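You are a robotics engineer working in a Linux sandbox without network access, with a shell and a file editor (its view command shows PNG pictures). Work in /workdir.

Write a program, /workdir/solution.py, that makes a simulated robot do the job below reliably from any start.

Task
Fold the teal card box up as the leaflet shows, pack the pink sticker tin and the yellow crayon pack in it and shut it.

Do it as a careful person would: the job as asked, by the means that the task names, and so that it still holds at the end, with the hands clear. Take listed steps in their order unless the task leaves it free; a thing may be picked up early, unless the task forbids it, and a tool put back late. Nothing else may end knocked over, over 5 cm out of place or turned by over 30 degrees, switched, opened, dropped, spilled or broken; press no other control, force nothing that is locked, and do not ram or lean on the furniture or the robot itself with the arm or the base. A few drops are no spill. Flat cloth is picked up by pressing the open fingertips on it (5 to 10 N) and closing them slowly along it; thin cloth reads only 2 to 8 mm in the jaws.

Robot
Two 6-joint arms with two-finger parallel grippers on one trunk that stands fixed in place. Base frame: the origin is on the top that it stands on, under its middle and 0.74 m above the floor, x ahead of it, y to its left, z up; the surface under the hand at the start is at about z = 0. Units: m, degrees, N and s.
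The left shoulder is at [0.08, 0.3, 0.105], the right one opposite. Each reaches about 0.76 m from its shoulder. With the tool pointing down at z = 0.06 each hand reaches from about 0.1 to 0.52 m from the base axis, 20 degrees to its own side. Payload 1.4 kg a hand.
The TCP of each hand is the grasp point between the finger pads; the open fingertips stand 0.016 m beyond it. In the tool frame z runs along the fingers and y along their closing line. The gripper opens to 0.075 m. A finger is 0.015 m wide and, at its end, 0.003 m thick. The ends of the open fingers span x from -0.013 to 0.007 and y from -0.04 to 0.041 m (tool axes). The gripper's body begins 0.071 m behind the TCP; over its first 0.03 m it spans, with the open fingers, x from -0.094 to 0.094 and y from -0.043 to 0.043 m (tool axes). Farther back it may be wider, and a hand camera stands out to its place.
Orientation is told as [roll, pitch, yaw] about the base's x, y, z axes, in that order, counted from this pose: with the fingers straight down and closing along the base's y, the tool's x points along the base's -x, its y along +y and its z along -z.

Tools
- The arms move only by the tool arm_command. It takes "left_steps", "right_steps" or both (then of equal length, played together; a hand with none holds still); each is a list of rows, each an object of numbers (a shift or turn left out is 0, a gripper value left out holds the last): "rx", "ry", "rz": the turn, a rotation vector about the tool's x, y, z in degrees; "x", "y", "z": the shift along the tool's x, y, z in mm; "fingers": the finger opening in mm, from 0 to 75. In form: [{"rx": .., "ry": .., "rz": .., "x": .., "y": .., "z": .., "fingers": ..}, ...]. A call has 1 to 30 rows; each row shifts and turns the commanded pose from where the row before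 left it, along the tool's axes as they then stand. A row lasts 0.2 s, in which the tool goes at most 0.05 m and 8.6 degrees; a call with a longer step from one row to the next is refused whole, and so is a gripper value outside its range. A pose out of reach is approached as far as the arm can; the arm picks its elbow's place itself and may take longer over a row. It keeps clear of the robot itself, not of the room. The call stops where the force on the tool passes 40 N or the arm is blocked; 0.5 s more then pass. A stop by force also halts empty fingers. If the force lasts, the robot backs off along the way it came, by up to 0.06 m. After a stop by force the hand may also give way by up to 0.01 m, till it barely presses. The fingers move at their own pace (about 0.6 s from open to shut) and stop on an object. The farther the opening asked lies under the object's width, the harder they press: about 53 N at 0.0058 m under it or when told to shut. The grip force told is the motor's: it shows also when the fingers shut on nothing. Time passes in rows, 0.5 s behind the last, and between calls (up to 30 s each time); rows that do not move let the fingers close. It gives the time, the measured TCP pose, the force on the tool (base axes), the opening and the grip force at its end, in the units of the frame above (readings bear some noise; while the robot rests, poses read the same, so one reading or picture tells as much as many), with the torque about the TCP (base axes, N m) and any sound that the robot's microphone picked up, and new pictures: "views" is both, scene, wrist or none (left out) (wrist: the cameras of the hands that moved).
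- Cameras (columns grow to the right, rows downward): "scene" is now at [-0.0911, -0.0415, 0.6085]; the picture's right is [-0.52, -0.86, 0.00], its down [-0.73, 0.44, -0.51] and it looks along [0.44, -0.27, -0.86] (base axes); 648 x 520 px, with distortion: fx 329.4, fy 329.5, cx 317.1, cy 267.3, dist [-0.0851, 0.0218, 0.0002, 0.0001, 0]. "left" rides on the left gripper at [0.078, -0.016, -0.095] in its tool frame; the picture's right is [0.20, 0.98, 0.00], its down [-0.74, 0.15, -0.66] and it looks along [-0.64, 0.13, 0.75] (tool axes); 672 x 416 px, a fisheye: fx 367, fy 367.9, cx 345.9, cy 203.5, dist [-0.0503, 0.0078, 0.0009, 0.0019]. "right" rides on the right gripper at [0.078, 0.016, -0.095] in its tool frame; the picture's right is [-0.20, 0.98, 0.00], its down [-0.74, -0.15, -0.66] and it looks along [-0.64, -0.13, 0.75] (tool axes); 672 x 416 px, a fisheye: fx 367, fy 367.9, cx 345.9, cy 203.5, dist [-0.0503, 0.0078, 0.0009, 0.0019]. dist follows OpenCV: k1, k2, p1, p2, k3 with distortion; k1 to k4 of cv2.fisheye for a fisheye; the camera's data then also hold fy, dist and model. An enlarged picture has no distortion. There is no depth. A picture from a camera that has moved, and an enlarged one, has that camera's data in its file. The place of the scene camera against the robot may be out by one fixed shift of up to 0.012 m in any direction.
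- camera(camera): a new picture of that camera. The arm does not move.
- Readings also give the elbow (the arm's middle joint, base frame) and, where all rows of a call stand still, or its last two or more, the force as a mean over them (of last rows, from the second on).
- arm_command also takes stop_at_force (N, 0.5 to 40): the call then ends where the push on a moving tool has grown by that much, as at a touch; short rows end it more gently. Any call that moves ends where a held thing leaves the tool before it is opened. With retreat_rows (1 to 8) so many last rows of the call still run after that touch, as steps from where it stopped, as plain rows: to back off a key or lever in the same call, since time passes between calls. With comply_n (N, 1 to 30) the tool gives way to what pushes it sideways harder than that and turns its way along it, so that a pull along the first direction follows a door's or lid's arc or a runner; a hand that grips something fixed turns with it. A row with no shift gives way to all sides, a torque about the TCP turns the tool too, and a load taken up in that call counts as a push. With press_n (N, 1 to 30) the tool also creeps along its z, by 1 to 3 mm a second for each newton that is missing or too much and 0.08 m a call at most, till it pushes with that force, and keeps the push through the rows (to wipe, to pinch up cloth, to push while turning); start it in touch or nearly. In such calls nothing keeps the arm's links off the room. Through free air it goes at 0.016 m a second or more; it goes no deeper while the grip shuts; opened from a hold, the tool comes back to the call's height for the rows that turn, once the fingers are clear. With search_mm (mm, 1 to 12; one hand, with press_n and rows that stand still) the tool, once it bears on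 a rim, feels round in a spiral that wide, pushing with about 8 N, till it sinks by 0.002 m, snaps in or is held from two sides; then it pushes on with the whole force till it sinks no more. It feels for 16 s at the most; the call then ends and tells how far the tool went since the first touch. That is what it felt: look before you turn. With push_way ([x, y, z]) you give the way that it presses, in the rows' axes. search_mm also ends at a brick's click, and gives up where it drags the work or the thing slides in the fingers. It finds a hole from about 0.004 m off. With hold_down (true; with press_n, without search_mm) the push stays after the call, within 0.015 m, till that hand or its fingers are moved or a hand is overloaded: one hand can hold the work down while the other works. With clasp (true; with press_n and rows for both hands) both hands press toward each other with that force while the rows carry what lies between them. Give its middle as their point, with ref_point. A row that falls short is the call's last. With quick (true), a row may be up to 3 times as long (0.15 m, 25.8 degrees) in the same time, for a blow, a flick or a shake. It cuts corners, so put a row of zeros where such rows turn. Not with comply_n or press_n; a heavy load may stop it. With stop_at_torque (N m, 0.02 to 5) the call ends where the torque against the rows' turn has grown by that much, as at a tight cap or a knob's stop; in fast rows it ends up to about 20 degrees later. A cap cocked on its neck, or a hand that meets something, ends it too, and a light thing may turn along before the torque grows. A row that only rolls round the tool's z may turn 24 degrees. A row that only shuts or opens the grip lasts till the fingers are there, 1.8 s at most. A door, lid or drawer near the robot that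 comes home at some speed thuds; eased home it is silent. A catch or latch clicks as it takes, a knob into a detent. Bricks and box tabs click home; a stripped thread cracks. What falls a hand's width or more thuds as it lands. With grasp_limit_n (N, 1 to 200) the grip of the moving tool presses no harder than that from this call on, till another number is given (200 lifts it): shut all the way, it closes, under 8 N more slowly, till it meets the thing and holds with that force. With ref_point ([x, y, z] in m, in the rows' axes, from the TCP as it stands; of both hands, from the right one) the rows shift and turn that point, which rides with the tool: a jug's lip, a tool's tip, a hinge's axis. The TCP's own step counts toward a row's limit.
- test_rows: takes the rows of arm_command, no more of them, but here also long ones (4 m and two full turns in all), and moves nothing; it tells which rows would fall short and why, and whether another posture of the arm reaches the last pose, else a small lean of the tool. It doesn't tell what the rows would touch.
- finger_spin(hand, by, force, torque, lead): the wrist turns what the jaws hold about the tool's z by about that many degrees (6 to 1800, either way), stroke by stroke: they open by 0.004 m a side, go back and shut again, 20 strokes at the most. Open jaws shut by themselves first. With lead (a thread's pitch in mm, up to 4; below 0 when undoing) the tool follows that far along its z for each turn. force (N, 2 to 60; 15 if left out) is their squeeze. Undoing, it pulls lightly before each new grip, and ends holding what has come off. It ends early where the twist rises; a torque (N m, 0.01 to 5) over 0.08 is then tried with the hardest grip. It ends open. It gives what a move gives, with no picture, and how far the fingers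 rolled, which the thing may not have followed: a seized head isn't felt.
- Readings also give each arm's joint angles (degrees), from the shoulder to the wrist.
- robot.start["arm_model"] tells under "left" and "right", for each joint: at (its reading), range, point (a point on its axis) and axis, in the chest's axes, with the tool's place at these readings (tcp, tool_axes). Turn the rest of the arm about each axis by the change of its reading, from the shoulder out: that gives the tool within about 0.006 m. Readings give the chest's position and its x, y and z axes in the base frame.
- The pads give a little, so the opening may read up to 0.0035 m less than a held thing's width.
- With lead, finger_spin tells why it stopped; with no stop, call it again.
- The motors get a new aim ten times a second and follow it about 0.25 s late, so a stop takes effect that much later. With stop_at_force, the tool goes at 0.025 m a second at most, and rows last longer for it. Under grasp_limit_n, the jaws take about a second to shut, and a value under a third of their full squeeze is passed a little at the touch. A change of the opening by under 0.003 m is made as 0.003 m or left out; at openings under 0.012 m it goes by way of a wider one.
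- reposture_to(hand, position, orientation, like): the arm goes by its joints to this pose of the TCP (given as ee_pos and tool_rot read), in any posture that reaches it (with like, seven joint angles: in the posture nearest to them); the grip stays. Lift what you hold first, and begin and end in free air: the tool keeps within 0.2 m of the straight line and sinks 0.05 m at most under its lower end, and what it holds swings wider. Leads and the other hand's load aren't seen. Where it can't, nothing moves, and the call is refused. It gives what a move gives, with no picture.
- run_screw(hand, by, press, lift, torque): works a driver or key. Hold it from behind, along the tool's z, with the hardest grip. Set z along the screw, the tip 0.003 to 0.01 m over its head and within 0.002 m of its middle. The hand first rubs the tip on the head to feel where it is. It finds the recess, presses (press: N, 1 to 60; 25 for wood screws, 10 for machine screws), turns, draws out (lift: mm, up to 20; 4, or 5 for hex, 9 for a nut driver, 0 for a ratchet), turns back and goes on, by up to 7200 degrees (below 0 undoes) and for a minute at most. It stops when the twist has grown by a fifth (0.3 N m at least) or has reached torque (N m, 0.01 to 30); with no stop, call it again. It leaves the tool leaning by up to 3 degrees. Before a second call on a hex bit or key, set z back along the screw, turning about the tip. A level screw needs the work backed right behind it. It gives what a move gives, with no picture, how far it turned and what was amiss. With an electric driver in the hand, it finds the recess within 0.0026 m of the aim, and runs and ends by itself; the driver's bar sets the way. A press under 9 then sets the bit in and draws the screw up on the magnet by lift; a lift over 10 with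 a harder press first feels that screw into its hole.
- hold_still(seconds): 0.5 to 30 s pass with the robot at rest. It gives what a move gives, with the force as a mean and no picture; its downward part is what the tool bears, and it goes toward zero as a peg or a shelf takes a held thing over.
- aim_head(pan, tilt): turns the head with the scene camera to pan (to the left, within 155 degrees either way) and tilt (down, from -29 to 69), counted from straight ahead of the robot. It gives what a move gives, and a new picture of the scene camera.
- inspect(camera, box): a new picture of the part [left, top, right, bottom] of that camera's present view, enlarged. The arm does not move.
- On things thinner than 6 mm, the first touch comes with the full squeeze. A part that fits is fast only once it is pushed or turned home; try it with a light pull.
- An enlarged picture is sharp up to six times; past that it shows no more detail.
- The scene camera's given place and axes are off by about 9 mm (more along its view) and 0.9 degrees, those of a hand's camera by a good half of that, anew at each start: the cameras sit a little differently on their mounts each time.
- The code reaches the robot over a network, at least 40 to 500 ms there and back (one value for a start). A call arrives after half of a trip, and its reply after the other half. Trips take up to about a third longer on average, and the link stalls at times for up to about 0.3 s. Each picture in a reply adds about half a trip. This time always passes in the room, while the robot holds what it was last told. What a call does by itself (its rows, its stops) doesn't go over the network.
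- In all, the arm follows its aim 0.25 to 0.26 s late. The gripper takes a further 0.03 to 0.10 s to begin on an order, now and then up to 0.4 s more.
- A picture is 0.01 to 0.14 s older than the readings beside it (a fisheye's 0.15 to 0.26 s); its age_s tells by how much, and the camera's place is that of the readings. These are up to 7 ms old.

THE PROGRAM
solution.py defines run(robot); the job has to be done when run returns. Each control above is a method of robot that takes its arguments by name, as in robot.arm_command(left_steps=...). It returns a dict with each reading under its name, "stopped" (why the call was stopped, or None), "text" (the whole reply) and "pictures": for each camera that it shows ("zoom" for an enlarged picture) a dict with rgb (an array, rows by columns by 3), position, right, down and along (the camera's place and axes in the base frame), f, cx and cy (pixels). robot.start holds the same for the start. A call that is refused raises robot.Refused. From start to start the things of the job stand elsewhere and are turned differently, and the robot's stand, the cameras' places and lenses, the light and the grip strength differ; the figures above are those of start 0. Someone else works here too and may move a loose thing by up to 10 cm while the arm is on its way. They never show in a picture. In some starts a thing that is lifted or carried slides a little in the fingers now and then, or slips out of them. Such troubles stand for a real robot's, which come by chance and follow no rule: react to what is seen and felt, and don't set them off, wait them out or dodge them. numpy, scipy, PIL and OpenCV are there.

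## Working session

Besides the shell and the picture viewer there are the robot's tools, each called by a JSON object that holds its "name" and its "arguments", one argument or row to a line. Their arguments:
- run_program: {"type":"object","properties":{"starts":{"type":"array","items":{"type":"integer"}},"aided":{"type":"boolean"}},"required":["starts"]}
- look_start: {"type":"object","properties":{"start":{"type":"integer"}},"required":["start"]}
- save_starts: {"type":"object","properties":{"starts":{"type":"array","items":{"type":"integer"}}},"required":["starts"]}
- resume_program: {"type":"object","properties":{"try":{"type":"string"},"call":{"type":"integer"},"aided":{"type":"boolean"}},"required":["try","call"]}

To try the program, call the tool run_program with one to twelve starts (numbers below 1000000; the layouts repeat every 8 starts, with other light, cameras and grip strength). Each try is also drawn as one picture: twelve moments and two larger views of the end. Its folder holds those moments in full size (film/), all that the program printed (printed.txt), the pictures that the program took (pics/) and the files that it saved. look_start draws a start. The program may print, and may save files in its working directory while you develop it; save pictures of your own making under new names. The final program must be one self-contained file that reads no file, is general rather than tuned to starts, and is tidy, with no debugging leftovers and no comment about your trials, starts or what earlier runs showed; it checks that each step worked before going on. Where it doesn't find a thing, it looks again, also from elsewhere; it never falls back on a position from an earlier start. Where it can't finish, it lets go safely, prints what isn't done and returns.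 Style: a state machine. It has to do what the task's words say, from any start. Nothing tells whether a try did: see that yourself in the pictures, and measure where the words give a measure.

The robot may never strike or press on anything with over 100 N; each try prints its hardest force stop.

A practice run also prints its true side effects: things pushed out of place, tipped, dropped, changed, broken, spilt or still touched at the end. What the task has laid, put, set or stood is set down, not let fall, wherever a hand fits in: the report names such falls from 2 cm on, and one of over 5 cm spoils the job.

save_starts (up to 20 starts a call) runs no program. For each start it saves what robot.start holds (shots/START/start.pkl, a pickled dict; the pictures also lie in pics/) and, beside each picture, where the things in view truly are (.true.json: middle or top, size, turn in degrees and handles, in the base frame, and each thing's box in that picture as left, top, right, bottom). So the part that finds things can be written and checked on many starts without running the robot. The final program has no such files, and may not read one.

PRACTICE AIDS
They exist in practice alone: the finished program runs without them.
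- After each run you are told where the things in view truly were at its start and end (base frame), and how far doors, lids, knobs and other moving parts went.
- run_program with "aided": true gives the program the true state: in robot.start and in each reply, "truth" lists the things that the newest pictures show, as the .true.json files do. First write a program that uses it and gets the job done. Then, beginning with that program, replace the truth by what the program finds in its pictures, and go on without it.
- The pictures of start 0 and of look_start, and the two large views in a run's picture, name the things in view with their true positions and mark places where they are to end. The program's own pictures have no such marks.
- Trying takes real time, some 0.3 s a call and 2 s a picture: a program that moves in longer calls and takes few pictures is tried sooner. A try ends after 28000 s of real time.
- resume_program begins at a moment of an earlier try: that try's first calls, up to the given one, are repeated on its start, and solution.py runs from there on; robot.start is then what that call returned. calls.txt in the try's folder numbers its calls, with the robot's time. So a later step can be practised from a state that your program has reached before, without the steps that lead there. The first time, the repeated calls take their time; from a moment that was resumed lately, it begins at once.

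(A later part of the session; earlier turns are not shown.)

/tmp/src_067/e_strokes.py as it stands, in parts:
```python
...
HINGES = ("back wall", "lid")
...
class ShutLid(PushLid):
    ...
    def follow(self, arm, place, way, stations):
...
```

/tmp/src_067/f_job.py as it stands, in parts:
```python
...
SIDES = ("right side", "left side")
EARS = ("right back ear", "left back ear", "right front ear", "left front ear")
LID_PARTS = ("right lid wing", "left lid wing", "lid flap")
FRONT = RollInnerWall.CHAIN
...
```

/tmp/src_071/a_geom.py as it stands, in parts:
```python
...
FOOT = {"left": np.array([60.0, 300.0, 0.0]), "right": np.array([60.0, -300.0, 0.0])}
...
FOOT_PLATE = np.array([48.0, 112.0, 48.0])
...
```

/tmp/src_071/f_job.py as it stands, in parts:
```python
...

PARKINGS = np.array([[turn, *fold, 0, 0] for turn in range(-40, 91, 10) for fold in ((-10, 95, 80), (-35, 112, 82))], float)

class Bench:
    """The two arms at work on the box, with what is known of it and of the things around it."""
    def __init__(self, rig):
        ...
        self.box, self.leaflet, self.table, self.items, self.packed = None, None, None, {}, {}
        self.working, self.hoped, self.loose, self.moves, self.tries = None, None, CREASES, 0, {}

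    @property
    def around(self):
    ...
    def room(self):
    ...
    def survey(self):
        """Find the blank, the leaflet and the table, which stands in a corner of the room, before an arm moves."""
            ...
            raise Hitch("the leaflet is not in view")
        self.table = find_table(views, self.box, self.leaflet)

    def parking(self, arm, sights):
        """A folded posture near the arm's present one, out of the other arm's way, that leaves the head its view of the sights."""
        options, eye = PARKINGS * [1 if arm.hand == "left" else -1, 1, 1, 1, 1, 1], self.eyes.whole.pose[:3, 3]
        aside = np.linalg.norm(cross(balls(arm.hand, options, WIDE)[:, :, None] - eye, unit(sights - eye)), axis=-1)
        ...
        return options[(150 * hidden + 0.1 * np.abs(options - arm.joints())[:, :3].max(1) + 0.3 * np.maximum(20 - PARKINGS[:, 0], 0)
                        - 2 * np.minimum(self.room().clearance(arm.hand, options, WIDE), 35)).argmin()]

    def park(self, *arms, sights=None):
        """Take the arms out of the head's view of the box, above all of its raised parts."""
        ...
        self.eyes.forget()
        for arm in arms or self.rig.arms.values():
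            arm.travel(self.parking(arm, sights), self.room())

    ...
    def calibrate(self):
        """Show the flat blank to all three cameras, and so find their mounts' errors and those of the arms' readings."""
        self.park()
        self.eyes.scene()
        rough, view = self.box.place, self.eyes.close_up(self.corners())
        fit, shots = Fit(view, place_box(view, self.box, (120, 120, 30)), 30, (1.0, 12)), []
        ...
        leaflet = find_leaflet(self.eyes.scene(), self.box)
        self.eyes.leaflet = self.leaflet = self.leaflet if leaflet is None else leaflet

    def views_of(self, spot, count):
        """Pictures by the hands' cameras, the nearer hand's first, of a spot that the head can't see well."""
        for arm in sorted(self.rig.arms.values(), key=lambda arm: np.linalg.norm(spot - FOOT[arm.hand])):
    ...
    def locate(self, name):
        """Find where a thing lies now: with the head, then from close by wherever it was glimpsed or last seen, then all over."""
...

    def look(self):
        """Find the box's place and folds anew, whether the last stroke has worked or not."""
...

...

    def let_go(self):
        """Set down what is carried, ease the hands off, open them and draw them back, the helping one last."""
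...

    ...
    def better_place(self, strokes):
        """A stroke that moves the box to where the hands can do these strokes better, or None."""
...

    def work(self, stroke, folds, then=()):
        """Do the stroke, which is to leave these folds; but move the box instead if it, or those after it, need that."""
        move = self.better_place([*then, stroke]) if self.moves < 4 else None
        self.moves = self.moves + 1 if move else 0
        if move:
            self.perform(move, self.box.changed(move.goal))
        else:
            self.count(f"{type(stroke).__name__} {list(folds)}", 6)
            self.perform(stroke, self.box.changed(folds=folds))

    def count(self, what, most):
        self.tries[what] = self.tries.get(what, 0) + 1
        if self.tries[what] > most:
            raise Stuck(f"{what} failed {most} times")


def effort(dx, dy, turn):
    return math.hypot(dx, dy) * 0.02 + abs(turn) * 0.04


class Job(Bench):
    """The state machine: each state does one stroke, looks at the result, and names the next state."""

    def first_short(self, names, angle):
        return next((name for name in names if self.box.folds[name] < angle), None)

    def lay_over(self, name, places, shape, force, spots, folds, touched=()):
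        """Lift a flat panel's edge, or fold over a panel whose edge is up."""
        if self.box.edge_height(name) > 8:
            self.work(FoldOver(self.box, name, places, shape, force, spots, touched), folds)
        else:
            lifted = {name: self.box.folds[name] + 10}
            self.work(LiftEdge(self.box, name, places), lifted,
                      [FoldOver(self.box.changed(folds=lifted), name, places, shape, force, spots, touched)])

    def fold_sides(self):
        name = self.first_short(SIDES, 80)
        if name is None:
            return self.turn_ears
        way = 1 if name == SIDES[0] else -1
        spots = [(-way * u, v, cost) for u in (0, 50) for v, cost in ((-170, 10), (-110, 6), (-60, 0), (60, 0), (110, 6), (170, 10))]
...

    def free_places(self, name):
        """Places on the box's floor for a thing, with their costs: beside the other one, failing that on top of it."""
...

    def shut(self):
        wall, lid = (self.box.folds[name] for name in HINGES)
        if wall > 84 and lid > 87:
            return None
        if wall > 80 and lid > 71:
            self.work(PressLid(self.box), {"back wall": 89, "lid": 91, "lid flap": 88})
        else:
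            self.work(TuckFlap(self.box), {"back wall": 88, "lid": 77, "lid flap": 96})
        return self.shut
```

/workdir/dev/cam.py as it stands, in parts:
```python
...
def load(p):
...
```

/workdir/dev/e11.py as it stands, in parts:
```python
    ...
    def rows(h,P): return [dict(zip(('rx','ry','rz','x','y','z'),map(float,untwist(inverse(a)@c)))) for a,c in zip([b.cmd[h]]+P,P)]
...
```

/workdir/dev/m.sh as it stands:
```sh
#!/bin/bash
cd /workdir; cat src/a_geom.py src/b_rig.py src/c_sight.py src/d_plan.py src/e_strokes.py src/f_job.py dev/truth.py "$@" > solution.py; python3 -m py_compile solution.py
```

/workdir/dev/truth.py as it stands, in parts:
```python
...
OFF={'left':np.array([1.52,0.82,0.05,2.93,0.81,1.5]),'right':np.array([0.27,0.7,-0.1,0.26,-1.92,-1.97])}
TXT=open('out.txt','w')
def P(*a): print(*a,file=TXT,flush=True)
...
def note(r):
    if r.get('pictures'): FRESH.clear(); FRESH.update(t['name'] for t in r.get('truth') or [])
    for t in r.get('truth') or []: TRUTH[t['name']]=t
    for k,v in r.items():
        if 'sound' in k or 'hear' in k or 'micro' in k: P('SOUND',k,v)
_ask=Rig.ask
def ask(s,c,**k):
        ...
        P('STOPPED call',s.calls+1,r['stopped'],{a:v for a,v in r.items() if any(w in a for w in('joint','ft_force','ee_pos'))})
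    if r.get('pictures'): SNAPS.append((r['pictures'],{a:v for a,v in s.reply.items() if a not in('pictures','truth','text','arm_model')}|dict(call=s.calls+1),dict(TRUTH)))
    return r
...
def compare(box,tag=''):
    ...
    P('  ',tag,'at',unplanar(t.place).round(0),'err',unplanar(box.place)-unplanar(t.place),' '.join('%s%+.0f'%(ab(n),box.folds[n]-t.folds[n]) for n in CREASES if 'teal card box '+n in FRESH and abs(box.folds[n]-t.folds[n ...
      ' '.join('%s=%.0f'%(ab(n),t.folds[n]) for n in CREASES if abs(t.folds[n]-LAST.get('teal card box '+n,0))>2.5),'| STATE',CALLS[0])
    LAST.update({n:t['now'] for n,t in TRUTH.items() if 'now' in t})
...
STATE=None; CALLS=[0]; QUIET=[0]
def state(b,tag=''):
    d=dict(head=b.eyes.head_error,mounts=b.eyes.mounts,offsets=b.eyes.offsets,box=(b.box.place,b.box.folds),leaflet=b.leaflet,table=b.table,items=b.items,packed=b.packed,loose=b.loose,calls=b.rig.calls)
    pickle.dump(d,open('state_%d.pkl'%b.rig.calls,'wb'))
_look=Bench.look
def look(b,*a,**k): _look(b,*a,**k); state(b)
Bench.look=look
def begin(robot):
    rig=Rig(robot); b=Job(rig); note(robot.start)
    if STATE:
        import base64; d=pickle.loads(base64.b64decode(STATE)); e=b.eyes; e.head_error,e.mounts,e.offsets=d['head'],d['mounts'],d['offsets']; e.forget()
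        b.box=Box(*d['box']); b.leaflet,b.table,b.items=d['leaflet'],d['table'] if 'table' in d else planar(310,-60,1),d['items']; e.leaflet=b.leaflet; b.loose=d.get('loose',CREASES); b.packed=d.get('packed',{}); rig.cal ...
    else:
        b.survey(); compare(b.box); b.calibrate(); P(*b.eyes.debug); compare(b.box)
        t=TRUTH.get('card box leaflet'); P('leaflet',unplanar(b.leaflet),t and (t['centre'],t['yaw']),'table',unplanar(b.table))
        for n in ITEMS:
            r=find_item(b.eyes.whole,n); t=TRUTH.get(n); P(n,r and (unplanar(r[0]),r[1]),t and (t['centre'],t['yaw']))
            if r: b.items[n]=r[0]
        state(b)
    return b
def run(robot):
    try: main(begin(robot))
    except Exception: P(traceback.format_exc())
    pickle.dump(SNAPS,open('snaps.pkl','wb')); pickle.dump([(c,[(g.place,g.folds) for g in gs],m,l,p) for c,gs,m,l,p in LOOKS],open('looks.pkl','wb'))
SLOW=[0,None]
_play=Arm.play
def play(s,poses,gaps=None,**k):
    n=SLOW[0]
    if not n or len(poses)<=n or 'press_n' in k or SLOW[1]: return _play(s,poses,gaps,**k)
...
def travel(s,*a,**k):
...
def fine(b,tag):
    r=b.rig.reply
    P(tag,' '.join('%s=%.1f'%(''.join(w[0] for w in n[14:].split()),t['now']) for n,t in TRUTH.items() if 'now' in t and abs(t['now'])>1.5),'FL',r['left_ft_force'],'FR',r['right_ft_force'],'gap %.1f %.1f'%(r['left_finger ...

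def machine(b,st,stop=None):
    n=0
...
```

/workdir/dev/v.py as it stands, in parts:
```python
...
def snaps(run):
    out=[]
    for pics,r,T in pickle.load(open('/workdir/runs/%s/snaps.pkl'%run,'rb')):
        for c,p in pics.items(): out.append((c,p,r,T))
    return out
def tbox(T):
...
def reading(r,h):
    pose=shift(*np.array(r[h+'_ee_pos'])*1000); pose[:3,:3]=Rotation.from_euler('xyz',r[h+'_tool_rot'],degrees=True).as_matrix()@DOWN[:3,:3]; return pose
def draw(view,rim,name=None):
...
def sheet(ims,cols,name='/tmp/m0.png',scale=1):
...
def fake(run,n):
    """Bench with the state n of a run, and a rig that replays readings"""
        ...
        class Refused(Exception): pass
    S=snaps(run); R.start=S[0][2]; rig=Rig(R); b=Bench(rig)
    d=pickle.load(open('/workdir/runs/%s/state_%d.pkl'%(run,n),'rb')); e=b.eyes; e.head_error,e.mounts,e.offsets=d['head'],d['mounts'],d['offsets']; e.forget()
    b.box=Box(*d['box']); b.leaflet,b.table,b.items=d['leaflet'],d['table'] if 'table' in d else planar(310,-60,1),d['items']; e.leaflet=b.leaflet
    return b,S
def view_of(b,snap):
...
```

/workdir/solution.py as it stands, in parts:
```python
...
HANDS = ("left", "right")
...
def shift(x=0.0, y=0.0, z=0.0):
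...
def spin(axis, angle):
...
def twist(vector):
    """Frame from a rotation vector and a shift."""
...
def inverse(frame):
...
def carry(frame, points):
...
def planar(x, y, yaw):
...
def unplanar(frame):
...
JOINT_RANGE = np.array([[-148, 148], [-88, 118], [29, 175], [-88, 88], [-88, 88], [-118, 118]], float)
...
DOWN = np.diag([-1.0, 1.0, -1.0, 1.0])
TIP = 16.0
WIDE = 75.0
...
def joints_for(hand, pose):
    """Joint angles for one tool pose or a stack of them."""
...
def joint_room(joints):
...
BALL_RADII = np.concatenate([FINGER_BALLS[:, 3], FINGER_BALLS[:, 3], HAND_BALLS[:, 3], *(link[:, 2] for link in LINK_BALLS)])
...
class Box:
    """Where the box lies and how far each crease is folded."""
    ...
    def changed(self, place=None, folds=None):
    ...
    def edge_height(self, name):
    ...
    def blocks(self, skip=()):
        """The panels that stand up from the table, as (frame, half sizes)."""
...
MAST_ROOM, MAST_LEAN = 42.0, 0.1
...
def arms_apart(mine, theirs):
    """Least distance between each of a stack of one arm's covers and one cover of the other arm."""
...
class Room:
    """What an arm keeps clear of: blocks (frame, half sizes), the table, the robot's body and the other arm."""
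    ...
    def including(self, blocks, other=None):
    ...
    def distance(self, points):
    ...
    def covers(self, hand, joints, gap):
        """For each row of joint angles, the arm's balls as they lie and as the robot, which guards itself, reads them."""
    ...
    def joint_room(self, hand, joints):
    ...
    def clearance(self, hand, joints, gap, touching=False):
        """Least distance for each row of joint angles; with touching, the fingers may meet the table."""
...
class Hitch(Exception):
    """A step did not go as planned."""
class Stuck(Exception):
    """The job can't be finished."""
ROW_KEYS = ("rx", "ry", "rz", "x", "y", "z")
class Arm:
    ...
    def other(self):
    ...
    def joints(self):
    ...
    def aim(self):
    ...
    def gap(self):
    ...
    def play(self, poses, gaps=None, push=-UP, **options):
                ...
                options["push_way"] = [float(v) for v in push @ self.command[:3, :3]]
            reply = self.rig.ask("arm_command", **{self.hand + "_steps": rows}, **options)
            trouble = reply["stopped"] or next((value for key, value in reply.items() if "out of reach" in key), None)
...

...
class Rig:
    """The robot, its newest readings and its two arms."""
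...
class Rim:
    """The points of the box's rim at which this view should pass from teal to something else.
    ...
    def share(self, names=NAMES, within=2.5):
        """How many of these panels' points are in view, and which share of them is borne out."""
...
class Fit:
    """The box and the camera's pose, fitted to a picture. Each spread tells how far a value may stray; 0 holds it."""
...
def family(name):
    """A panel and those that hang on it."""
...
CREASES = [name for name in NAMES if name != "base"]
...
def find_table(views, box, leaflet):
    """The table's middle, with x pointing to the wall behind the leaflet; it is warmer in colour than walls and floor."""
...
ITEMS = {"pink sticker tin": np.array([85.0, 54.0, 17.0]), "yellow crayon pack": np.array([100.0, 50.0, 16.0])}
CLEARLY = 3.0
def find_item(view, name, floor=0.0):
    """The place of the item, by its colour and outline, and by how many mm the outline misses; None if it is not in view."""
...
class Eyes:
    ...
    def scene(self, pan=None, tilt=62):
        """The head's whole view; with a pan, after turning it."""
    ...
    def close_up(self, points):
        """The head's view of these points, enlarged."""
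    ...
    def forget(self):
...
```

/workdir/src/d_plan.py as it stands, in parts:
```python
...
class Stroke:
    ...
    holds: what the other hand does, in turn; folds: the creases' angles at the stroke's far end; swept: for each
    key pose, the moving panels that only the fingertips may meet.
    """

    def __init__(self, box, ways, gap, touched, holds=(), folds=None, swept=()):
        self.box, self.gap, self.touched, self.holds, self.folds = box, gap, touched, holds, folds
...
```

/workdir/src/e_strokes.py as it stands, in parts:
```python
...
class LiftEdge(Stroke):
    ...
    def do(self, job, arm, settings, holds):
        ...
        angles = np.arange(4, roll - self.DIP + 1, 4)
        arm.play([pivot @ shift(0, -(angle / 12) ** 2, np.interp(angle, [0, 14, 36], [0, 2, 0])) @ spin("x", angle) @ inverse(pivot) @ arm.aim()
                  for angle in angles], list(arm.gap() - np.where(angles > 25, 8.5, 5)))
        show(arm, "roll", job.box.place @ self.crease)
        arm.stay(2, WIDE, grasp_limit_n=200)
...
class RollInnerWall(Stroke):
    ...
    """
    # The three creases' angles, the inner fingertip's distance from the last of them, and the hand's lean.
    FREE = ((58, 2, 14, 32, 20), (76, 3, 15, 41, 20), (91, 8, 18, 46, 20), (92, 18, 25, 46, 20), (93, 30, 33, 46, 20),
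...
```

```bash
cd /workdir; python3 - <<'EOF'
def sub(path, old, new, count=1):
    s=open(path).read()
    assert s.count(old)>=1, (path, old[:60])
    open(path,'w').write(s.replace(old,new,count))
e='src/e_strokes.py'
sub(e,'''        arm.play([pivot @ shift(0, -(angle / 12) ** 2, np.interp(angle, [0, 14, 36], [0, 2, 0])) @ spin("x", angle) @ inverse(pivot) @ arm.aim()
                  for angle in angles], list(arm.gap() - np.where(angles > 25, 8.5, 5)))
''','''        arm.play([pivot @ shift(0, -min((angle / 12) ** 2, 11), np.interp(angle, [0, 14, 36], [0, 2, 0])) @ spin("x", angle)
                  @ inverse(pivot) @ arm.aim() for angle in angles], list(arm.gap() - np.where(angles > 25, 8.5, 5)))
''')
f='src/f_job.py'
sub(f,'''PARKINGS =''','''SURE, LIKELY = 0.85, 0.7
PARKINGS =''')
sub(f,'''        self.working, self.hoped, self.loose, self.moves, self.tries = None, None, CREASES, 0, {}
''','''        self.working, self.hoped, self.wary, self.loose = None, None, [], CREASES
        self.moves, self.tries = 0, collections.Counter()
''')
sub(f,'''        self.table = find_table(views, self.box, self.leaflet)
''','''        self.table = find_table(views, self.box, self.leaflet)
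        for name, view in itertools.product(ITEMS, views):
            if (seen := find_item(view, name)) and seen[1] < 2 * CLEARLY:
                self.items[name] = seen[0]
''')
sub(f,'''np.minimum(self.room().clearance(arm.hand, options, WIDE), 35)''','''np.minimum(self.room().including(self.wary).clearance(arm.hand, options, WIDE), 35)''')
sub(f,'''            arm.travel(self.parking(arm, sights), self.room())''','''            arm.travel(self.parking(arm, sights), self.room(), wary=self.wary)''')
sub(f,'''        self.park()
        self.eyes.scene()
        rough, view''','''        self.park()
        self.eyes.scene(0)
        rough, view''')
sub(f,'''        self.eyes.leaflet = self.leaflet = self.leaflet if leaflet is None else leaflet
''','''        self.eyes.leaflet = self.leaflet = self.leaflet if leaflet is None else leaflet
        if Rim(self.eyes.close_up(self.corners()), self.box).share(within=4)[1] < LIKELY:
            raise Hitch("the blank has been moved meanwhile")
''')
s=open(f).read()
a=s.index('    def look(self):'); b=s.index('    def let_go(self):')
s=s[:a]+'''    def sighting(self, guesses, moved):
        """The best fit to the head's view that one of these guesses leads to."""
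        self.box = guesses[0]
        self.park()
        view = self.eyes.close_up(np.vstack([self.corners(guess) for guess in guesses]))
        place = max((Fit(view, guess, 15) for guess in guesses), key=Fit.merit).box.place
        LOOKS.append((self.rig.calls, guesses, moved, self.loose, place))
        return max((follow(view, guess.changed(place), moved, self.loose, 15) for guess in guesses[:1 + bool(moved)]), key=Fit.merit)

    def look(self):
        """Find the box's place and folds anew, whether the last stroke has worked or not; search if it is not as guessed."""
        def wider_views():
            yield self.eyes.scene()
            if fit.share < LIKELY:
                yield from self.views_of(fit.box.place[:3, 3], 1)

        guesses = [self.box] if self.hoped is None else [self.hoped, self.box]
        moved = [name for name in CREASES if guesses[0].folds[name] != self.box.folds[name]]
        shapes = [{name: guess.folds[name] for name in moved} for guess in guesses] + LID_SWING * (self.loose != CREASES)
        fit = self.sighting(guesses, moved)
        for view in wider_views() if fit.share < SURE else ():
            P("   unsure", fit.count, round(fit.share, 2))
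            fit = max(fit, self.sighting([seek_box(view, fit.box, shapes)], moved), key=Fit.merit)
            if fit.share >= SURE:
                break
        self.box, self.hoped, self.wary = fit.box, None, []
        compare(self.box, "look %d %.2f" % (fit.count, fit.share))
        if fit.share < LIKELY:
            raise Hitch("the box is not made out")

    def perform(self, stroke, hoped):
        """Do a stroke where the box lies, then look at the result; hoped: the box as it should be then."""
        score, hand, settings, holds = stroke.best(self.box.place, self.around, WORKABLE)
        P("--", type(stroke).__name__, getattr(stroke, "name", ""), round(score, 1), hand, settings if np.ndim(settings[0] if settings is not None else 0) < 1 else "", *[carry(inverse(self.box.place) @ hold, [0, 0, TIP])[:2] for hold in holds or ()], "call", self.rig.calls)
        if hand is None:
            raise Hitch("no hand can reach")
        arm = self.rig.arms[hand]
        self.working, self.hoped = arm, hoped
        swing = LID_SWING if hoped.folds["lid"] != self.box.folds["lid"] else [{}]
        self.wary = [block for folds in swing for block in self.box.changed(hoped.place, folds).blocks()]
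        stroke.do(self, arm, settings, holds)
        if holds:
            stroke.holds[-1].leave(arm.other())
        self.look()

'''+s[b:]
a=s.index('    def work(self, stroke, folds, then=()):')
s=s[:a]+'''    def work(self, stroke, folds, then=()):
        """Do the stroke, which is to leave these folds; but move the box instead if it, or those after it, need that."""
        key = type(stroke), stroke.name
        stroke.vary(self.tries[key])
        move = self.better_place([*then, stroke]) if self.moves < 4 else None
        self.moves = self.moves + 1 if move else 0
        if move:
            move.vary(self.moves - 1)
            self.perform(move, self.box.changed(move.goal))
        elif self.tries[key] < MOST_TRIES:
            self.tries[key] += 1
            self.perform(stroke, self.box.changed(folds=folds))
        else:
            raise Stuck(f"the {stroke.name} has withstood {MOST_TRIES} tries")


def effort(dx, dy, turn):
    return math.hypot(dx, dy) * 0.02 + abs(turn) * 0.04


class Job(Bench):
    """The state machine: each state does one stroke, looks at the result, and names the next state."""

    def __init__(self, rig):
        super().__init__(rig)
        self.steps = [self.get_ready, self.find_things, self.fold_sides, self.turn_ears, self.raise_front_wall, self.roll_inner_wall,
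                      self.crease_lid_parts, self.raise_back_wall, self.pack, self.shut]

    def run(self, state):
        step, hitches = state, 0
        while state:
            step = state if state in self.steps else step
            try:
                state = state(step) if state == self.recover else state()
            except Exception as trouble:
                print(f"{state.__name__}: {trouble}")
                P("HITCH", state.__name__, trouble if isinstance(trouble, (Hitch, Stuck)) else traceback.format_exc())
                state, hitches = self.recover, hitches + 1
                if isinstance(trouble, Stuck) or hitches > MOST_HITCHES:
                    return self.give_up(step)
        print("The box is folded, packed and shut.")

    def recover(self, step):
        self.let_go()
        if step != self.get_ready:
            self.look()
        return step

    def give_up(self, step):
        self.let_go()
        print("Not done:", ", ".join(state.__name__.replace("_", " ") for state in self.steps[self.steps.index(step):]))

    def get_ready(self):
        self.survey()
        self.calibrate()
        return self.find_things

    def find_things(self):
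        for name in ITEMS:
            self.locate(name)
        return self.fold_sides

    def first_short(self, names, angle, stroke, slack):
        """The first of these creases that is short of the angle; one that the stroke has worked twice has some slack."""
        return next((name for name in names if self.box.folds[name] < angle - slack * (self.tries[stroke, name] > 1)), None)

    def edge_is_up(self, name):
        """Whether a pad can hook under the panel's edge; a low edge will do when lifting it again has not helped."""
        return self.box.edge_height(name) > (8 if self.tries[LiftEdge, name] > 2 + self.tries[FoldOver, name] else 12.5)

    def lay_over(self, name, places, shape, force, spots, folds, touched=()):
        """Lift a flat panel's edge, or fold over a panel whose edge is up."""
        if self.edge_is_up(name):
            self.work(FoldOver(self.box, name, places, shape, force, spots, touched), folds)
        else:
            lifted = {name: max(self.box.folds[name] + 5, 15)}
            self.work(LiftEdge(self.box, name, places), lifted,
                      [FoldOver(self.box.changed(folds=lifted), name, places, shape, force, spots, touched)])

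    def fold_sides(self):
        name = self.first_short(SIDES, 81, FoldOver, 3)
        if name is None:
            return self.turn_ears
        way = 1 if name == SIDES[0] else -1
        spots = [(-way * u, v, cost) for u in (0, 50) for v, cost in ((-170, 10), (-110, 6), (-60, 0), (60, 0), (110, 6), (170, 10))]
        ears = family(name)[1:]
        self.lay_over(name, (-30, -15, 0, 15, 30), {name: [168]}, 24, spots, {name: 86} | dict.fromkeys(ears, -35), ears)
        return self.fold_sides

    def turn_ears(self):
        name = self.first_short(EARS[:2], 83, TurnEar, 8) or self.first_short(EARS[2:], 76, TurnEar, 4)
        if name is None:
            return self.raise_front_wall
        lifted = self.edge_is_up("inner wall")
        if name in EARS[2:] and not lifted:
            self.work(LiftEdge(self.box, "inner wall", (-40, -20, 0, 20, 40)), {"inner wall": 15})
            return self.turn_ears
        spots = [(u, v, cost) for u in (-50, 0, 50)
                 for v, cost in ((-170, 3), (-110, 1), (-40, 0), (40, 0), (110, 1), (170, 3), (240, 4))[int(lifted):]]
        pinch, rest = (20, 84) if name in EARS[2:] else (4, 89)
        self.work(TurnEar(self.box, name, pinch, spots), {name: rest})
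        return self.turn_ears

    def raise_front_wall(self):
        if self.box.folds["front wall"] > 30:
            return self.roll_inner_wall
        spots = [(u, v, cost) for u in (-45, -20, 0, 20, 45) for v, cost in ((20, 0), (40, 0), (55, 1))]
        self.lay_over("inner wall", (-20, 0, 20), dict(zip(FRONT, ([35, 88], [10, 9], [22, 21]))), 0, spots, dict(zip(FRONT, (43, 1, 12))))
        return self.raise_front_wall

    def roll_inner_wall(self):
        if self.box.folds["front wall"] > 84 and sum(self.box.folds[name] for name in FRONT) > 255:
            locked = FRONT + SIDES + EARS[2:]
            self.box, self.loose = self.box.changed(folds=dict.fromkeys(locked, 90)), [name for name in CREASES if name not in locked]
            return self.crease_lid_parts
        self.work(RollInnerWall(self.box), dict.fromkeys(FRONT + SIDES + EARS[2:], 90))
        return self.roll_inner_wall

    def crease_lid_parts(self):
        name = self.first_short(LID_PARTS[:2], 84, FoldOver, 3) or self.first_short(LID_PARTS[2:], 45, FoldOver, 5)
        if name is None:
            return self.raise_back_wall
        way = {"right lid wing": 1, "left lid wing": -1, "lid flap": 0}[name]
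        if way:
            places = [-way * x for x in (5, 18, 30)]
            spots = [(-way * u, v, cost) for u in (0, 35, 60) for v, cost in ((180, 1), (220, 0), (260, 0))]
        else:
            places = (-30, 0, 30)
            spots = [(u, v, abs(u) * 0.02 + cost) for u in (-45, 0, 45) for v, cost in ((175, 1), (190, 0), (205, 1))]
        far, force = (168, 10) if way else (128, 0)
        self.lay_over(name, places, {name: [far]}, force, spots, {name: sprung(far)})
        return self.crease_lid_parts

    def raise_back_wall(self):
        if self.box.folds["back wall"] > 30:
            return self.pack
        if sum(self.box.folds[name] for name in HINGES) < 30:
            self.work(LiftLid(self.box), {"back wall": 19, "lid": 22})
        else:
            self.work(PushLid(self.box), {"back wall": 35, "lid": 19})
        return self.raise_back_wall

    def pack(self):
        name = next((name for name in ITEMS if name not in self.packed), None)
        if name is None:
            return self.shut
        inside = inverse(self.box.place) @ self.locate(name)
        corners = carry(inside, ITEMS[name] * [(u, v, 0) for u in (-0.5, 0.5) for v in (-0.5, 0.5)])
        if (np.abs(corners[:, :2]) < [92, 82]).all():
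            self.packed[name] = inside
            del self.items[name]
        else:
            self.work(Pack(self.box, name, self.items[name], self.free_places(name)), {})
        return self.pack

'''+s[s.index('    def free_places(self, name):'):s.index('    def shut(self):')]+'''    def shut(self):
        wall, lid = (self.box.folds[name] for name in HINGES)
        if wall > 84 and wall + lid > 177:
            return None
        if wall > 80 and lid > 71:
            self.work(PressLid(self.box, min(3 * self.tries[PressLid, "lid"], 9)), {"back wall": 89, "lid": 91, "lid flap": 88})
        else:
            self.work(TuckFlap(self.box, min(3 * self.tries[TuckFlap, "lid"], 6)), {"back wall": 88, "lid": 77, "lid flap": 96})
        return self.shut


def run(robot):
    job = Job(Rig(robot))
    job.run(job.get_ready)
'''
open(f,'w').write(s)
sub(f,"SURE, LIKELY = 0.85, 0.7\n","SURE, LIKELY = 0.85, 0.7\nMOST_TRIES, MOST_HITCHES = 8, 40\n")
# the working hand parks last
sub(f,'''        for arm in arms or self.rig.arms.values():
            arm.travel''','''        for arm in arms or sorted(self.rig.arms.values(), key=lambda arm: arm is self.working):
            arm.travel''')
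sub('src/d_plan.py','''    each key pose, the moving panels that only the fingertips may meet.''' if False else '''key pose, the moving panels that only the fingertips may meet.
    """
''','''key pose, the moving panels that only the fingertips may meet.
    """
    name = "lid"
''')
sub(e,'''    # The three creases' angles''','''    name = "inner wall"
    # The three creases' angles''')

t='dev/truth.py'
s=open(t).read()
s=s.replace("    if r.get('pictures'): SNAPS.append((r['pictures'],{a:v for a,v in s.reply.items() if a not in('pictures','truth','text','arm_model')}|dict(call=s.calls+1),dict(TRUTH)))",
"""    if r.get('pictures'):
        pics={c:p|dict(rgb=cv2.imencode('.png',p['rgb'],[cv2.IMWRITE_PNG_COMPRESSION,1])[1]) for c,p in r['pictures'].items()}
        with open('snaps2.pkl','ab') as f: pickle.dump((pics,{a:v for a,v in s.reply.items() if a not in('pictures','truth','text','arm_model')}|dict(call=s.calls+1),dict(TRUTH)),f)
    if time.time()-T0>LIMIT[0]*60: LIMIT[0]=1e9; raise Stuck('dev time limit')""")
s=s.replace("TXT=open('out.txt','w')","TXT=open('out.txt','w'); T0=time.time(); LIMIT=[75]")
s=s.replace("'| STATE',CALLS[0])","'| STATE',CALLS[0],'%dm'%((time.time()-T0)/60))")
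a=s.index("def state(b"); b=s.index("SLOW=[0,None]")
s=s[:a]+'''def state(b,tag=''):
    d=dict(head=b.eyes.head_error,mounts=b.eyes.mounts,offsets=b.eyes.offsets,box=(b.box.place,b.box.folds),leaflet=b.leaflet,table=b.table,items=b.items,packed=b.packed,loose=b.loose,calls=b.rig.calls)
    pickle.dump(d,open('state_%d.pkl'%b.rig.calls,'wb'))
    t=TRUTH.get('card box leaflet')
    if t:
        now=np.r_[np.array(t['centre'][:2])*1000,t['yaw']]
        if np.abs(now-LAST.setdefault('leaflet',now)).max()>1.5: P('LEAFLET MOVED',now-LAST['leaflet']); LAST['leaflet']=now
_look=Bench.look
def look(b,*a,**k): _look(b,*a,**k); state(b)
Bench.look=look
_ft=Job.find_things
def find_things(b):
    P(*b.eyes.debug); t=TRUTH.get('card box leaflet'); P('leaflet',unplanar(b.leaflet),t and (t['centre'],t['yaw']),'table',unplanar(b.table))
    r=_ft(b); compare(b.box,'ready'); state(b); return r
Job.find_things=find_things
def begin(robot):
    rig=Rig(robot); b=Job(rig); note(robot.start)
    if STATE:
        import base64; d=pickle.loads(base64.b64decode(STATE)); e=b.eyes; e.head_error,e.mounts,e.offsets=d['head'],d['mounts'],d['offsets']; e.forget()
        b.box=Box(*d['box']); b.leaflet,b.table,b.items=d['leaflet'],d['table'] if 'table' in d else planar(310,-60,1),d['items']; e.leaflet=b.leaflet; b.loose=d.get('loose',CREASES); b.packed=d.get('packed',{}); rig.calls=d.get('calls',100); e.scene(); compare(b.box)
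    return b
def run(robot):
    try: main(begin(robot))
    except Exception: P(traceback.format_exc())
    P('END cpu %.0f s'%time.process_time())
    pickle.dump([(c,[(g.place,g.folds) for g in gs],m,l,p) for c,gs,m,l,p in LOOKS],open('looks.pkl','wb'))
'''+s[b:s.index("def machine(")]
open(t,'w').write(s)
v='dev/v.py'
sub(v,'''    for pics,r,T in pickle.load(open('/workdir/runs/%s/snaps.pkl'%run,'rb')):
        for c,p in pics.items(): out.append((c,p,r,T))
''','''    if os.path.exists('/workdir/runs/%s/snaps.pkl'%run): L=pickle.load(open('/workdir/runs/%s/snaps.pkl'%run,'rb'))
    else:
        L=[]; f=open('/workdir/runs/%s/snaps2.pkl'%run,'rb')
        while f.peek(1):
            pics,r,T=pickle.load(f); L.append(({c:p|dict(rgb=cv2.imdecode(p['rgb'],1)) for c,p in pics.items()},r,T))
    for pics,r,T in L:
        for c,p in pics.items(): out.append((c,p,r,T))
''')
sub(v,"b=Bench(rig)","b=Job(rig)")
sub(v,"e.leaflet=b.leaflet\n","e.leaflet=b.leaflet; b.loose=d.get('loose',CREASES); b.packed=d.get('packed',{})\n")
EOF
cat > /tmp/full.py <<'EOF'
def main(b): b.run(b.get_ready)
EOF
cp /tmp/full.py dev/full.py
cat > dev/dry.py <<'EOF'
# kinematic dry run of the whole state machine on a layout: dry.py RUN STATE [seed]
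from v import *
import solution as S, glob
run=sys.argv[1]; n=int(sys.argv[2]) if sys.argv[2]!='-' else min(int(f.split('_')[-1][:-4]) for f in glob.glob('/workdir/runs/%s/state_*.pkl'%run))
seed=int(sys.argv[3]) if len(sys.argv)>3 else 0; rng=np.random.default_rng(seed)
b,SN=fake(run,n); r0=[s for s in SN if s[2].get('call',0)<=n][-1][2]; scene=[s for s in SN if s[0]=='scene' and s[2].get('call',0)<=n][-1]
b.rig.reply=r0; b.eyes.whole=view_of(b,scene); b.rig.reply=dict(r0)
if not b.packed and b.loose==CREASES:
    T={}
    for s in SN[:8]: T.update(s[3])
    b.items={k:planar(T[k]['centre'][0]*1000,T[k]['centre'][1]*1000,T[k]['yaw']) for k in ITEMS}
del SN
OUT=[]
def PP(*a):
    s=' '.join(map(str,a))
    if s.startswith('--'): OUT.append(' '.join(s.split('(')[0].split('call')[0].split('[')[0].split()[1:]).replace('right','r').replace('left','l'))
    elif s.startswith('MOVE'):
        if a[1] is not None: OUT.append('->%d,%d,%d'%tuple(a[1]))
    elif 'HITCH' in s or 'WARN' in s or 'no way' in s: OUT.append('\n  !'+s+'\n')
S.P=PP; S.show=lambda *a,**k:None; S.compare=S.show; S.print=S.show
S.TRUTH.update({k:dict(centre=0,yaw=0) for k in ITEMS})
def setpose(h,pose):
    r=b.rig.reply; r[h+'_ee_pos']=pose[:3,3]/1000; r[h+'_tool_rot']=Rotation.from_matrix(pose[:3,:3]@DOWN[:3,:3]).as_euler('xyz',degrees=True)
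for arm in b.rig.arms.values(): arm.command=arm.reading()
def ask(control,**k):
    rig=b.rig
    if control=='arm_command':
        for h in HANDS:
            if h+'_steps' in k:
                arm=rig.arms[h]; pose=arm.reading(); J=[]
                for row in k[h+'_steps']:
                    pose=pose@twist(np.array([row[q] for q in ROW_KEYS])); J.append(joints_for(h,pose))
                    if 'fingers' in row: rig.reply[h+'_finger_gap']=row['fingers']/1000
                J=np.array(J); setpose(h,pose); o=arm.other(); room=b.around
                if 'press_n' in k: rig.clicks+=1
                cov=room.covers(h,J+arm.offsets,arm.gap()); rd=cov[:,1]
                w=dict(joint=joint_room(J).min(),arms=arms_apart(cov,room.covers(o.hand,o.joints(),o.gap())[0]).min()+5,
                       leaf=(Room(room.blocks[:4],None).distance(cov[:,0])-BALL_RADII).min()-3,mast=(np.hypot(rd[...,0]+MAST_LEAN*rd[...,2],rd[...,1])-MAST_ROOM-BALL_RADII).min()+4)
                for q,val in w.items():
                    if val<0: PP('WARN',h,q,round(val,1),'j%d'%(1+np.minimum(J-JOINT_RANGE[:,0],JOINT_RANGE[:,1]-J).min(0).argmin()) if q=='joint' else '',[f.name+':%d'%f.lineno for f in traceback.extract_stack() if f.filename.endswith('solution.py')][-3:-1])
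    return rig.reply
b.rig.ask=ask
def look(self):
    box=self.hoped or self.box
    if self.hoped and np.abs(self.hoped.place-self.box.place).max()>8: box=box.changed(box.place@planar(*rng.normal(0,[4,4,1.5])))
    self.box=box; self.park(); self.hoped,self.wary=None,[]
Bench.look=look; Bench.register=lambda *a,**k:None; Bench.locate=lambda s,name:s.items[name]
b.eyes.wrist=lambda arm:None; S.find_item=lambda v,name:(b.items[name],0); Pack.is_held=lambda s,a:True; LiftEdge.level=lambda *a:None
S.MOST_HITCHES=5
t0=time.time(); b.run(getattr(b,sys.argv[4]) if len(sys.argv)>4 else b.fold_sides)
print(run,'%ds'%(time.time()-t0),'; '.join(OUT))
EOF
cat dev/py.sh; dev/m.sh dev/full.py && time (dev/py.sh dev/dry.py 060_start6 - & dev/py.sh dev/dry.py 060_start1 - ; wait)
```

```text
#!/bin/bash
PYTHONPATH=$PYTHONPATH:/workdir/dev python3 "$@"
060_start1 29s LiftEdge r side 20.0 l; FoldOver r side 15.6 l; LiftEdge l side 18.8 l; FoldOver l side 6.1 r; TurnEar r back ear 6.5 l; TurnEar l back ear -12.0 None None; 
  !HITCH turn_ears no hand can reach
; TurnEar l back ear -12.0 None None; 
  !HITCH turn_ears no hand can reach
; TurnEar l back ear -12.0 None None; 
  !HITCH turn_ears no hand can reach
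; TurnEar l back ear -12.0 None None; 
  !HITCH turn_ears no hand can reach
; TurnEar l back ear -12.0 None None; 
  !HITCH turn_ears no hand can reach
; TurnEar l back ear -12.0 None None; 
  !HITCH turn_ears no hand can reach

060_start6 41s LiftEdge r side 20.0 r; FoldOver r side 9.7 r; ->268,161,1; Carry lid 16.6 l; LiftEdge l side 12.3 l; FoldOver l side 9.6 r; TurnEar r back ear 20.0 l; ->269,160,-27; Carry lid 20.0 l; TurnEar l back ear 18.4 l; LiftEdge inner wall 19.2 l; TurnEar r front ear 19.0 l; TurnEar l front ear 9.3 l; FoldOver inner wall 12.2 r; ->229,160,-12; Carry lid 20.0 l; RollInnerWall inner wall 11.2 r; 
  !WARN right mast -1.7  ['travel:489', 'play:2296']
; 
  !WARN right mast -5.0  ['move:444', 'play:2296']
; 
  !WARN right mast -5.1  ['do:1417', 'play:2296']
; 
  !WARN right arms -3.7  ['back_off:458', 'play:2296']
; 
  !WARN left arms -2.3  ['rise:454', 'play:2296']
; ->189,-1,3; Carry lid 20.0 l; LiftEdge r lid wing 20.0 l; FoldOver r lid wing 14.6 l; ->194,-37,-27; Carry lid 20.0 r; LiftEdge l lid wing 15.2 l; FoldOver l lid wing 9.0 l; LiftEdge lid flap 18.8 l; FoldOver lid flap 17.0 l; LiftLid lid 14.0 l; PushLid lid 9.8 l; Pack pink sticker tin 7.1 r; Pack yellow crayon pack 9.5 r; TuckFlap lid 10.3 l; PressLid lid 20.0 l
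real	0m41.766s
user	1m10.901s
sys	0m0.220s
```

```bash
cd /workdir; sed -i 's/S.MOST_HITCHES=5/S.MOST_HITCHES=1/' dev/dry.py; cat > dev/dryall.sh <<'EOF'
#!/bin/bash
# dryall.sh SEED [layouts]
cd /workdir; seed=$1; shift; for l in ${@:-0 1 2 3 4 5 6 7}; do echo $l; done | OMP_NUM_THREADS=1 OPENBLAS_NUM_THREADS=1 xargs -P2 -I{} sh -c "dev/py.sh dev/dry.py 060_start{} - $seed > /tmp/dry_{}.txt 2>&1"
for l in ${@:-0 1 2 3 4 5 6 7}; do tr -d '\n' < /tmp/dry_$l.txt | sed -E "s/060_start/L/; s/LiftEdge/LE/g; s/FoldOver/FO/g; s/TurnEar/TE/g; s/Carry lid/C/g; s/Drag lid/D/g; s/ (side|ear|wall)//g; s/RollInnerWall inner/RIW/g; s/Lid lid/Lid/g; s/Flap lid/Flap/; s/ (pink sticker|yellow crayon)//g; s/lid wing/w/g; s/\.[0-9]//g; s/, 'play:[0-9]*'//g; s/; +/;/g; s/  +/ /g; s/WARN //g; s/[]['\"]//g"; echo; echo; done
EOF
chmod +x dev/dryall.sh; time dev/dryall.sh 0
```

```text
L0 46s LE r 20 r;FO r 13 r;->280,54,-38;C 18 r;LE l 20 r;!right joint -0 j4 travel:489;FO l 18 l;->260,53,-37;C 20 l;TE r back 20 l;!left joint -0 j4 travel:489;TE l back 20 l;LE inner 13 l;TE r front 17 r;->279,51,-22;C 20 l;TE l front 17 r;FO inner 15 r;->305,53,-8;C 20 l;RIW 11 r;->280,51,21;C 20 l;LE r w 19 l;FO r w 16 l;->252,7,-24;C 20 l;LE l w 15 l;FO l w 14 l;LE lid flap 18 l;FO lid flap 17 l;LiftLid 14 l;PushLid 8 l;Pack tin 7 r;Pack pack 9 r;TuckFlap 9 l;PressLid 20 l

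L1 10s LE r 20 l;FO r 15 l;LE l 18 l;FO l 6 r;TE r back 6 l;TE l back -12 None None;!HITCH turn_ears no hand can reach;TE l back -12 None None;!HITCH turn_ears no hand can reach

L2 19s LE r 20 l;FO r 12 l;->233,122,25;C 20 l;LE l 20 l;FO l 7 l;TE r back 19 l;->213,122,26;C 20 l;TE l back -12 None None;!HITCH turn_ears no hand can reach;TE l back -12 None None;!HITCH turn_ears no hand can reach

L3 70s LE r 20 l;FO r 13 l;->229,72,38;C 20 l;LE l 17 l;FO l 13 r;TE r back 15 l;->250,72,24;C 20 l;TE l back 14 l;LE inner 19 l;TE r front 9 l;TE l front 17 r;FO inner 7 r;RIW 6 r;LE r w 9 l;FO r w 7 l;->351,-89,54;C 20 r;LE l w 3 r;FO l w 6 r;->351,-122,38;C 20 r;LE lid flap 18 r;FO lid flap 16 l;->349,-88,53;C 20 r;LiftLid 11 r;PushLid 7 l;->344,-96,36;C 20 r;Pack tin 2 l;Pack pack -12 None None;!HITCH pack no hand can reach;Pack pack -12 None None;!HITCH pack no hand can reach

L4 46s LE r 20 l;FO r 14 l;->225,113,32;C 20 l;LE l 20 l;FO l 5 l;TE r back 19 l;TE l back 9 l;LE inner 19 l;TE r front 13 l;TE l front 15 r;->226,193,3;C 20 l;FO inner 14 r;RIW 11 r;->166,-9,4;C 20 l;LE r w 15 l;FO r w 11 l;->311,-4,32;C 18 l;LE l w -12 None None;!HITCH crease_lid_parts no hand can reach;LE l w -12 None None;!HITCH crease_lid_parts no hand can reach

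L5 98s LE r 20 r;FO r 16 r;->232,22,37;C 16 r;LE l 18 l;FO l 14 r;TE r back 19 l;->253,-18,8;C 20 l;TE l back 19 l;LE inner 19 r;TE r front 17 r;TE l front 12 r;FO inner 7 r;->274,99,-6;C 20 l;RIW 11 r;->299,-16,22;C 20 l;LE r w 15 l;FO r w 16 l;->236,-21,-22;C 20 l;LE l w 15 l;FO l w 11 l;LE lid flap 18 l;FO lid flap 17 l;LiftLid 14 l;PushLid 9 l;Pack tin -12 None None;!HITCH pack no hand can reach;Pack tin -12 None None;!HITCH pack no hand can reach

L6 45s LE r 20 r;FO r 9 r;->268,161,1;C 16 l;LE l 12 l;FO l 9 r;TE r back 20 l;->269,160,-27;C 20 l;TE l back 18 l;LE inner 19 l;TE r front 19 l;TE l front 9 l;FO inner 12 r;->229,160,-12;C 20 l;RIW 11 r;!right mast -1 travel:489;!right mast -5 move:444;!right mast -5 do:1417;!right arms -3 back_off:458;!left arms -2 rise:454;->189,-1,3;C 20 l;LE r w 20 l;FO r w 14 l;->194,-37,-27;C 20 r;LE l w 15 l;FO l w 9 l;LE lid flap 18 l;FO lid flap 17 l;LiftLid 14 l;PushLid 9 l;Pack tin 7 r;Pack pack 9 r;TuckFlap 10 l;PressLid 20 l

L7 14s LE r 19 r;FO r 7 l;->230,-221,66;C 20 r;LE l -12 None None;!HITCH fold_sides no hand can reach;LE l -12 None None;!HITCH fold_sides no hand can reach

real	3m12.793s
user	5m52.424s
sys	0m0.618s
```

```bash
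cd /workdir; cat >> dev/dry.py <<'EOF'
if 'HITCH' in ''.join(OUT) and LASTW:
    pickle.dump((run,n,b.box.place,b.box.folds,b.items,b.packed,b.loose,LASTW),open('/tmp/dead_%s.pkl'%run[-1],'wb'))
EOF
python3 - <<'EOF'
s=open('/workdir/dev/dry.py').read()
s=s.replace("S.MOST_HITCHES=1","""S.MOST_HITCHES=0
LASTW=[]; _work=Bench.work
def work(self,stroke,folds,then=()):
    LASTW[:]=[*then,stroke]; _work(self,stroke,folds,then)
Bench.work=work""")
open('/workdir/dev/dry.py','w').write(s)
EOF
cat > dev/dead.py <<'EOF'
from v import *
import solution as S
for l in sys.argv[1:]:
    run,n,place,folds,items,packed,loose,strokes=pickle.load(open('/tmp/dead_%s.pkl'%l,'rb'))
    b,_=fake(run,n); del _; b.box=Box(place,folds); b.items=items; b.packed=packed
    x,y,yaw=unplanar(place); print('L',l,'at',unplanar(place),[type(s).__name__ for s in strokes],'room',round(b.room_for_box([place]),1),'items',[unplanar(p).round() for p in items.values()],'leaf',unplanar(b.leaflet).round())
    walls=[w for w in SIDES if 65<folds[w]<110]; rows=[]
    for dx,dy,t in itertools.product(range(-140,141,20),range(-280,281,40),range(-90,91,15)):
        g=planar(x+dx,y+dy,yaw+t)
        if not(140<x+dx<360 and abs(y+dy)<260): continue
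        b.items={}; r0=b.room_for_box([g])
        if r0<14: b.items=items; continue
        b.items=items; r1=b.room_for_box([g])
        if r1<14: b.items={}
        sc=min(s.best(g,b.around,0)[0] for s in strokes); b.items=items
        if sc>0:
            rp=b.room_for_box(glide(place,g,12)); c=Carry(b.box,g,walls).best(place,b.around,-12)[0]
            rows.append((x+dx,y+dy,yaw+t,sc,r1,rp,c))
    R=np.array(rows).reshape(-1,7); print('  good',len(R),'free of items',(R[:,4]>=14).sum(),'path ok',(R[:,5]>=14).sum(),'carry ok',((R[:,5]>=14)&(R[:,6]>0)).sum())
    print(R[np.argsort(-np.minimum(R[:,3],12)-np.minimum(R[:,5],14))][:6].round().astype(int).tolist())
    if len(R): print('  ranges',R[:,:3].min(0),R[:,:3].max(0))
EOF
dev/dryall.sh 0 1 2 3 4 5 7 >/dev/null; export OMP_NUM_THREADS=1 OPENBLAS_NUM_THREADS=1; (dev/py.sh dev/dead.py 1 2 3 > /tmp/a.txt 2>&1 & dev/py.sh dev/dead.py 4 5 7 > /tmp/b.txt 2>&1; wait); cat /tmp/a.txt /tmp/b.txt
```

```text
L 1 at [200.4 107.2  38. ] ['TurnEar'] room -11.2 items [array([  40., -155.,  -18.]), array([ 303., -127.,   34.])] leaf [509. 254. -96.]
  good 108 free of items 0 path ok 0 carry ok 0
[[240, -133, 8, 13, -2, -11, 18], [240, -93, 8, 17, -2, -11, 18], [240, 27, 8, 14, -2, -11, 20], [240, -13, 8, 17, -2, -11, 20], [260, -173, 8, 17, -3, -11, 17], [260, 67, 8, 12, -2, -11, 20]]
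  ranges [ 200.4 -172.8   -7. ] [340.4  67.2 128. ]
L 2 at [215.1 121.   26.8] ['TurnEar'] room 15.9 items [array([  37., -107.,   11.]), array([ 219., -141.,    6.])] leaf [473. 298. -77.]
  good 147 free of items 8 path ok 0 carry ok 0
[[195, -159, -18, 16, -2, -2, 15], [235, -159, -3, 15, -2, -2, 18], [235, -79, 12, 12, -2, -2, 20], [235, -119, -3, 19, -2, -2, 18], [235, 1, 12, 15, -2, -2, 20], [255, 41, 12, 14, -2, -2, 20]]
  ranges [ 175.1 -159.   -63.2] [355.1  81.  116.8]
L 3 at [344.6 -96.   36.8] ['Pack'] room 40.3 items [array([ 210., -225.,   27.])] leaf [517. 233. -86.]
  good 0 free of items 0 path ok 0 carry ok 0
[]
L 4 at [308.8  -9.7  33. ] ['FoldOver', 'LiftEdge'] room 25.4 items [array([ 141., -159.,    3.]), array([ 315., -170.,   39.])] leaf [503. 147. -71.]
  good 36 free of items 0 path ok 0 carry ok 0
[[349, -210, 33, 12, -2, -8, 18], [349, -170, 48, 12, -2, -8, 18], [169, -170, -27, 12, -2, -7, 18], [189, -210, -27, 11, -6, -8, 16], [169, -210, -27, 10, -5, -8, 16], [229, -210, -12, 8, -6, -8, 16]]
  ranges [ 168.8 -249.7  -27. ] [348.8 -89.7  63. ]
L 5 at [227.1 -18.5 -24.1] ['Pack'] room 65.7 items [array([  42., -456.,  -19.]), array([ 234., -498.,  -28.])] leaf [536. -73. -83.]
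  good 0 free of items 0 path ok 0 carry ok 0
[]
L 7 at [ 231.3 -221.6   67.5] ['FoldOver', 'LiftEdge'] room 12.1 items [array([ 365., -549.,   10.]), array([ 508., -425.,   57.])] leaf [452. -27. -55.]
  good 0 free of items 0 path ok 0 carry ok 0
[]
```

```bash
cd /workdir; cat >> dev/v.py <<'EOF'
def top(b,boxes=(),s=0.3):
    im=np.full((int(1000*s),int(1600*s),3),255,np.uint8); px=lambda p:np.c_[(800-np.asarray(p)[:,1])*s,(850-np.asarray(p)[:,0])*s].astype(np.int32)
    rect=lambda F,a,c:carry(F,[(-a,-c,0),(a,-c,0),(a,c,0),(-a,c,0)])
    cv2.fillPoly(im,[px(rect(b.table,*TABLE))],(235,225,205))
    for F,h in b.around.blocks[:2]:
        cv2.polylines(im,[cv2.convexHull(px(carry(F,h*np.array(list(itertools.product((-1,1),repeat=3))))))],True,(90,90,90))
    for h in HANDS: cv2.fillPoly(im,[px(rect(shift(*FOOT[h]),*FOOT_PLATE[:2]))],(60,60,60))
    cv2.circle(im,tuple(int(v) for v in px([[0,0]])[0]),int(42*s),(60,60,60),-1)
    for c in b.box.corners().values(): cv2.fillPoly(im,[px(c)],(60,160,160)); cv2.polylines(im,[px(c)],True,(0,80,80))
    for o in boxes:
        for c in o.corners().values(): cv2.polylines(im,[px(c)],True,(200,0,0))
    for n,p in b.items.items(): cv2.fillPoly(im,[px(rect(p,*ITEMS[n][:2]/2))],(240,120,170) if 'pink' in n else (230,190,0))
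    return im
def layout(l):
    import glob; run='060_start%d'%l; n=min(int(f.split('_')[-1][:-4]) for f in glob.glob('/workdir/runs/%s/state_*.pkl'%run)); b,SN=fake(run,n); T={}
    for s in SN[:8]: T.update(s[3])
    b.items={k:planar(T[k]['centre'][0]*1000,T[k]['centre'][1]*1000,T[k]['yaw']) for k in ITEMS}
    return b
EOF
cat > /tmp/t.py <<'EOF'
from v import *
ims=[]
for l in range(8):
    b=layout(l); im=top(b); cv2.putText(im,str(l),(5,20),0,.6,(0,0,0)); ims.append(im)
sheet(ims,3)
EOF
dev/py.sh /tmp/t.py
```

```text
(no output)
```

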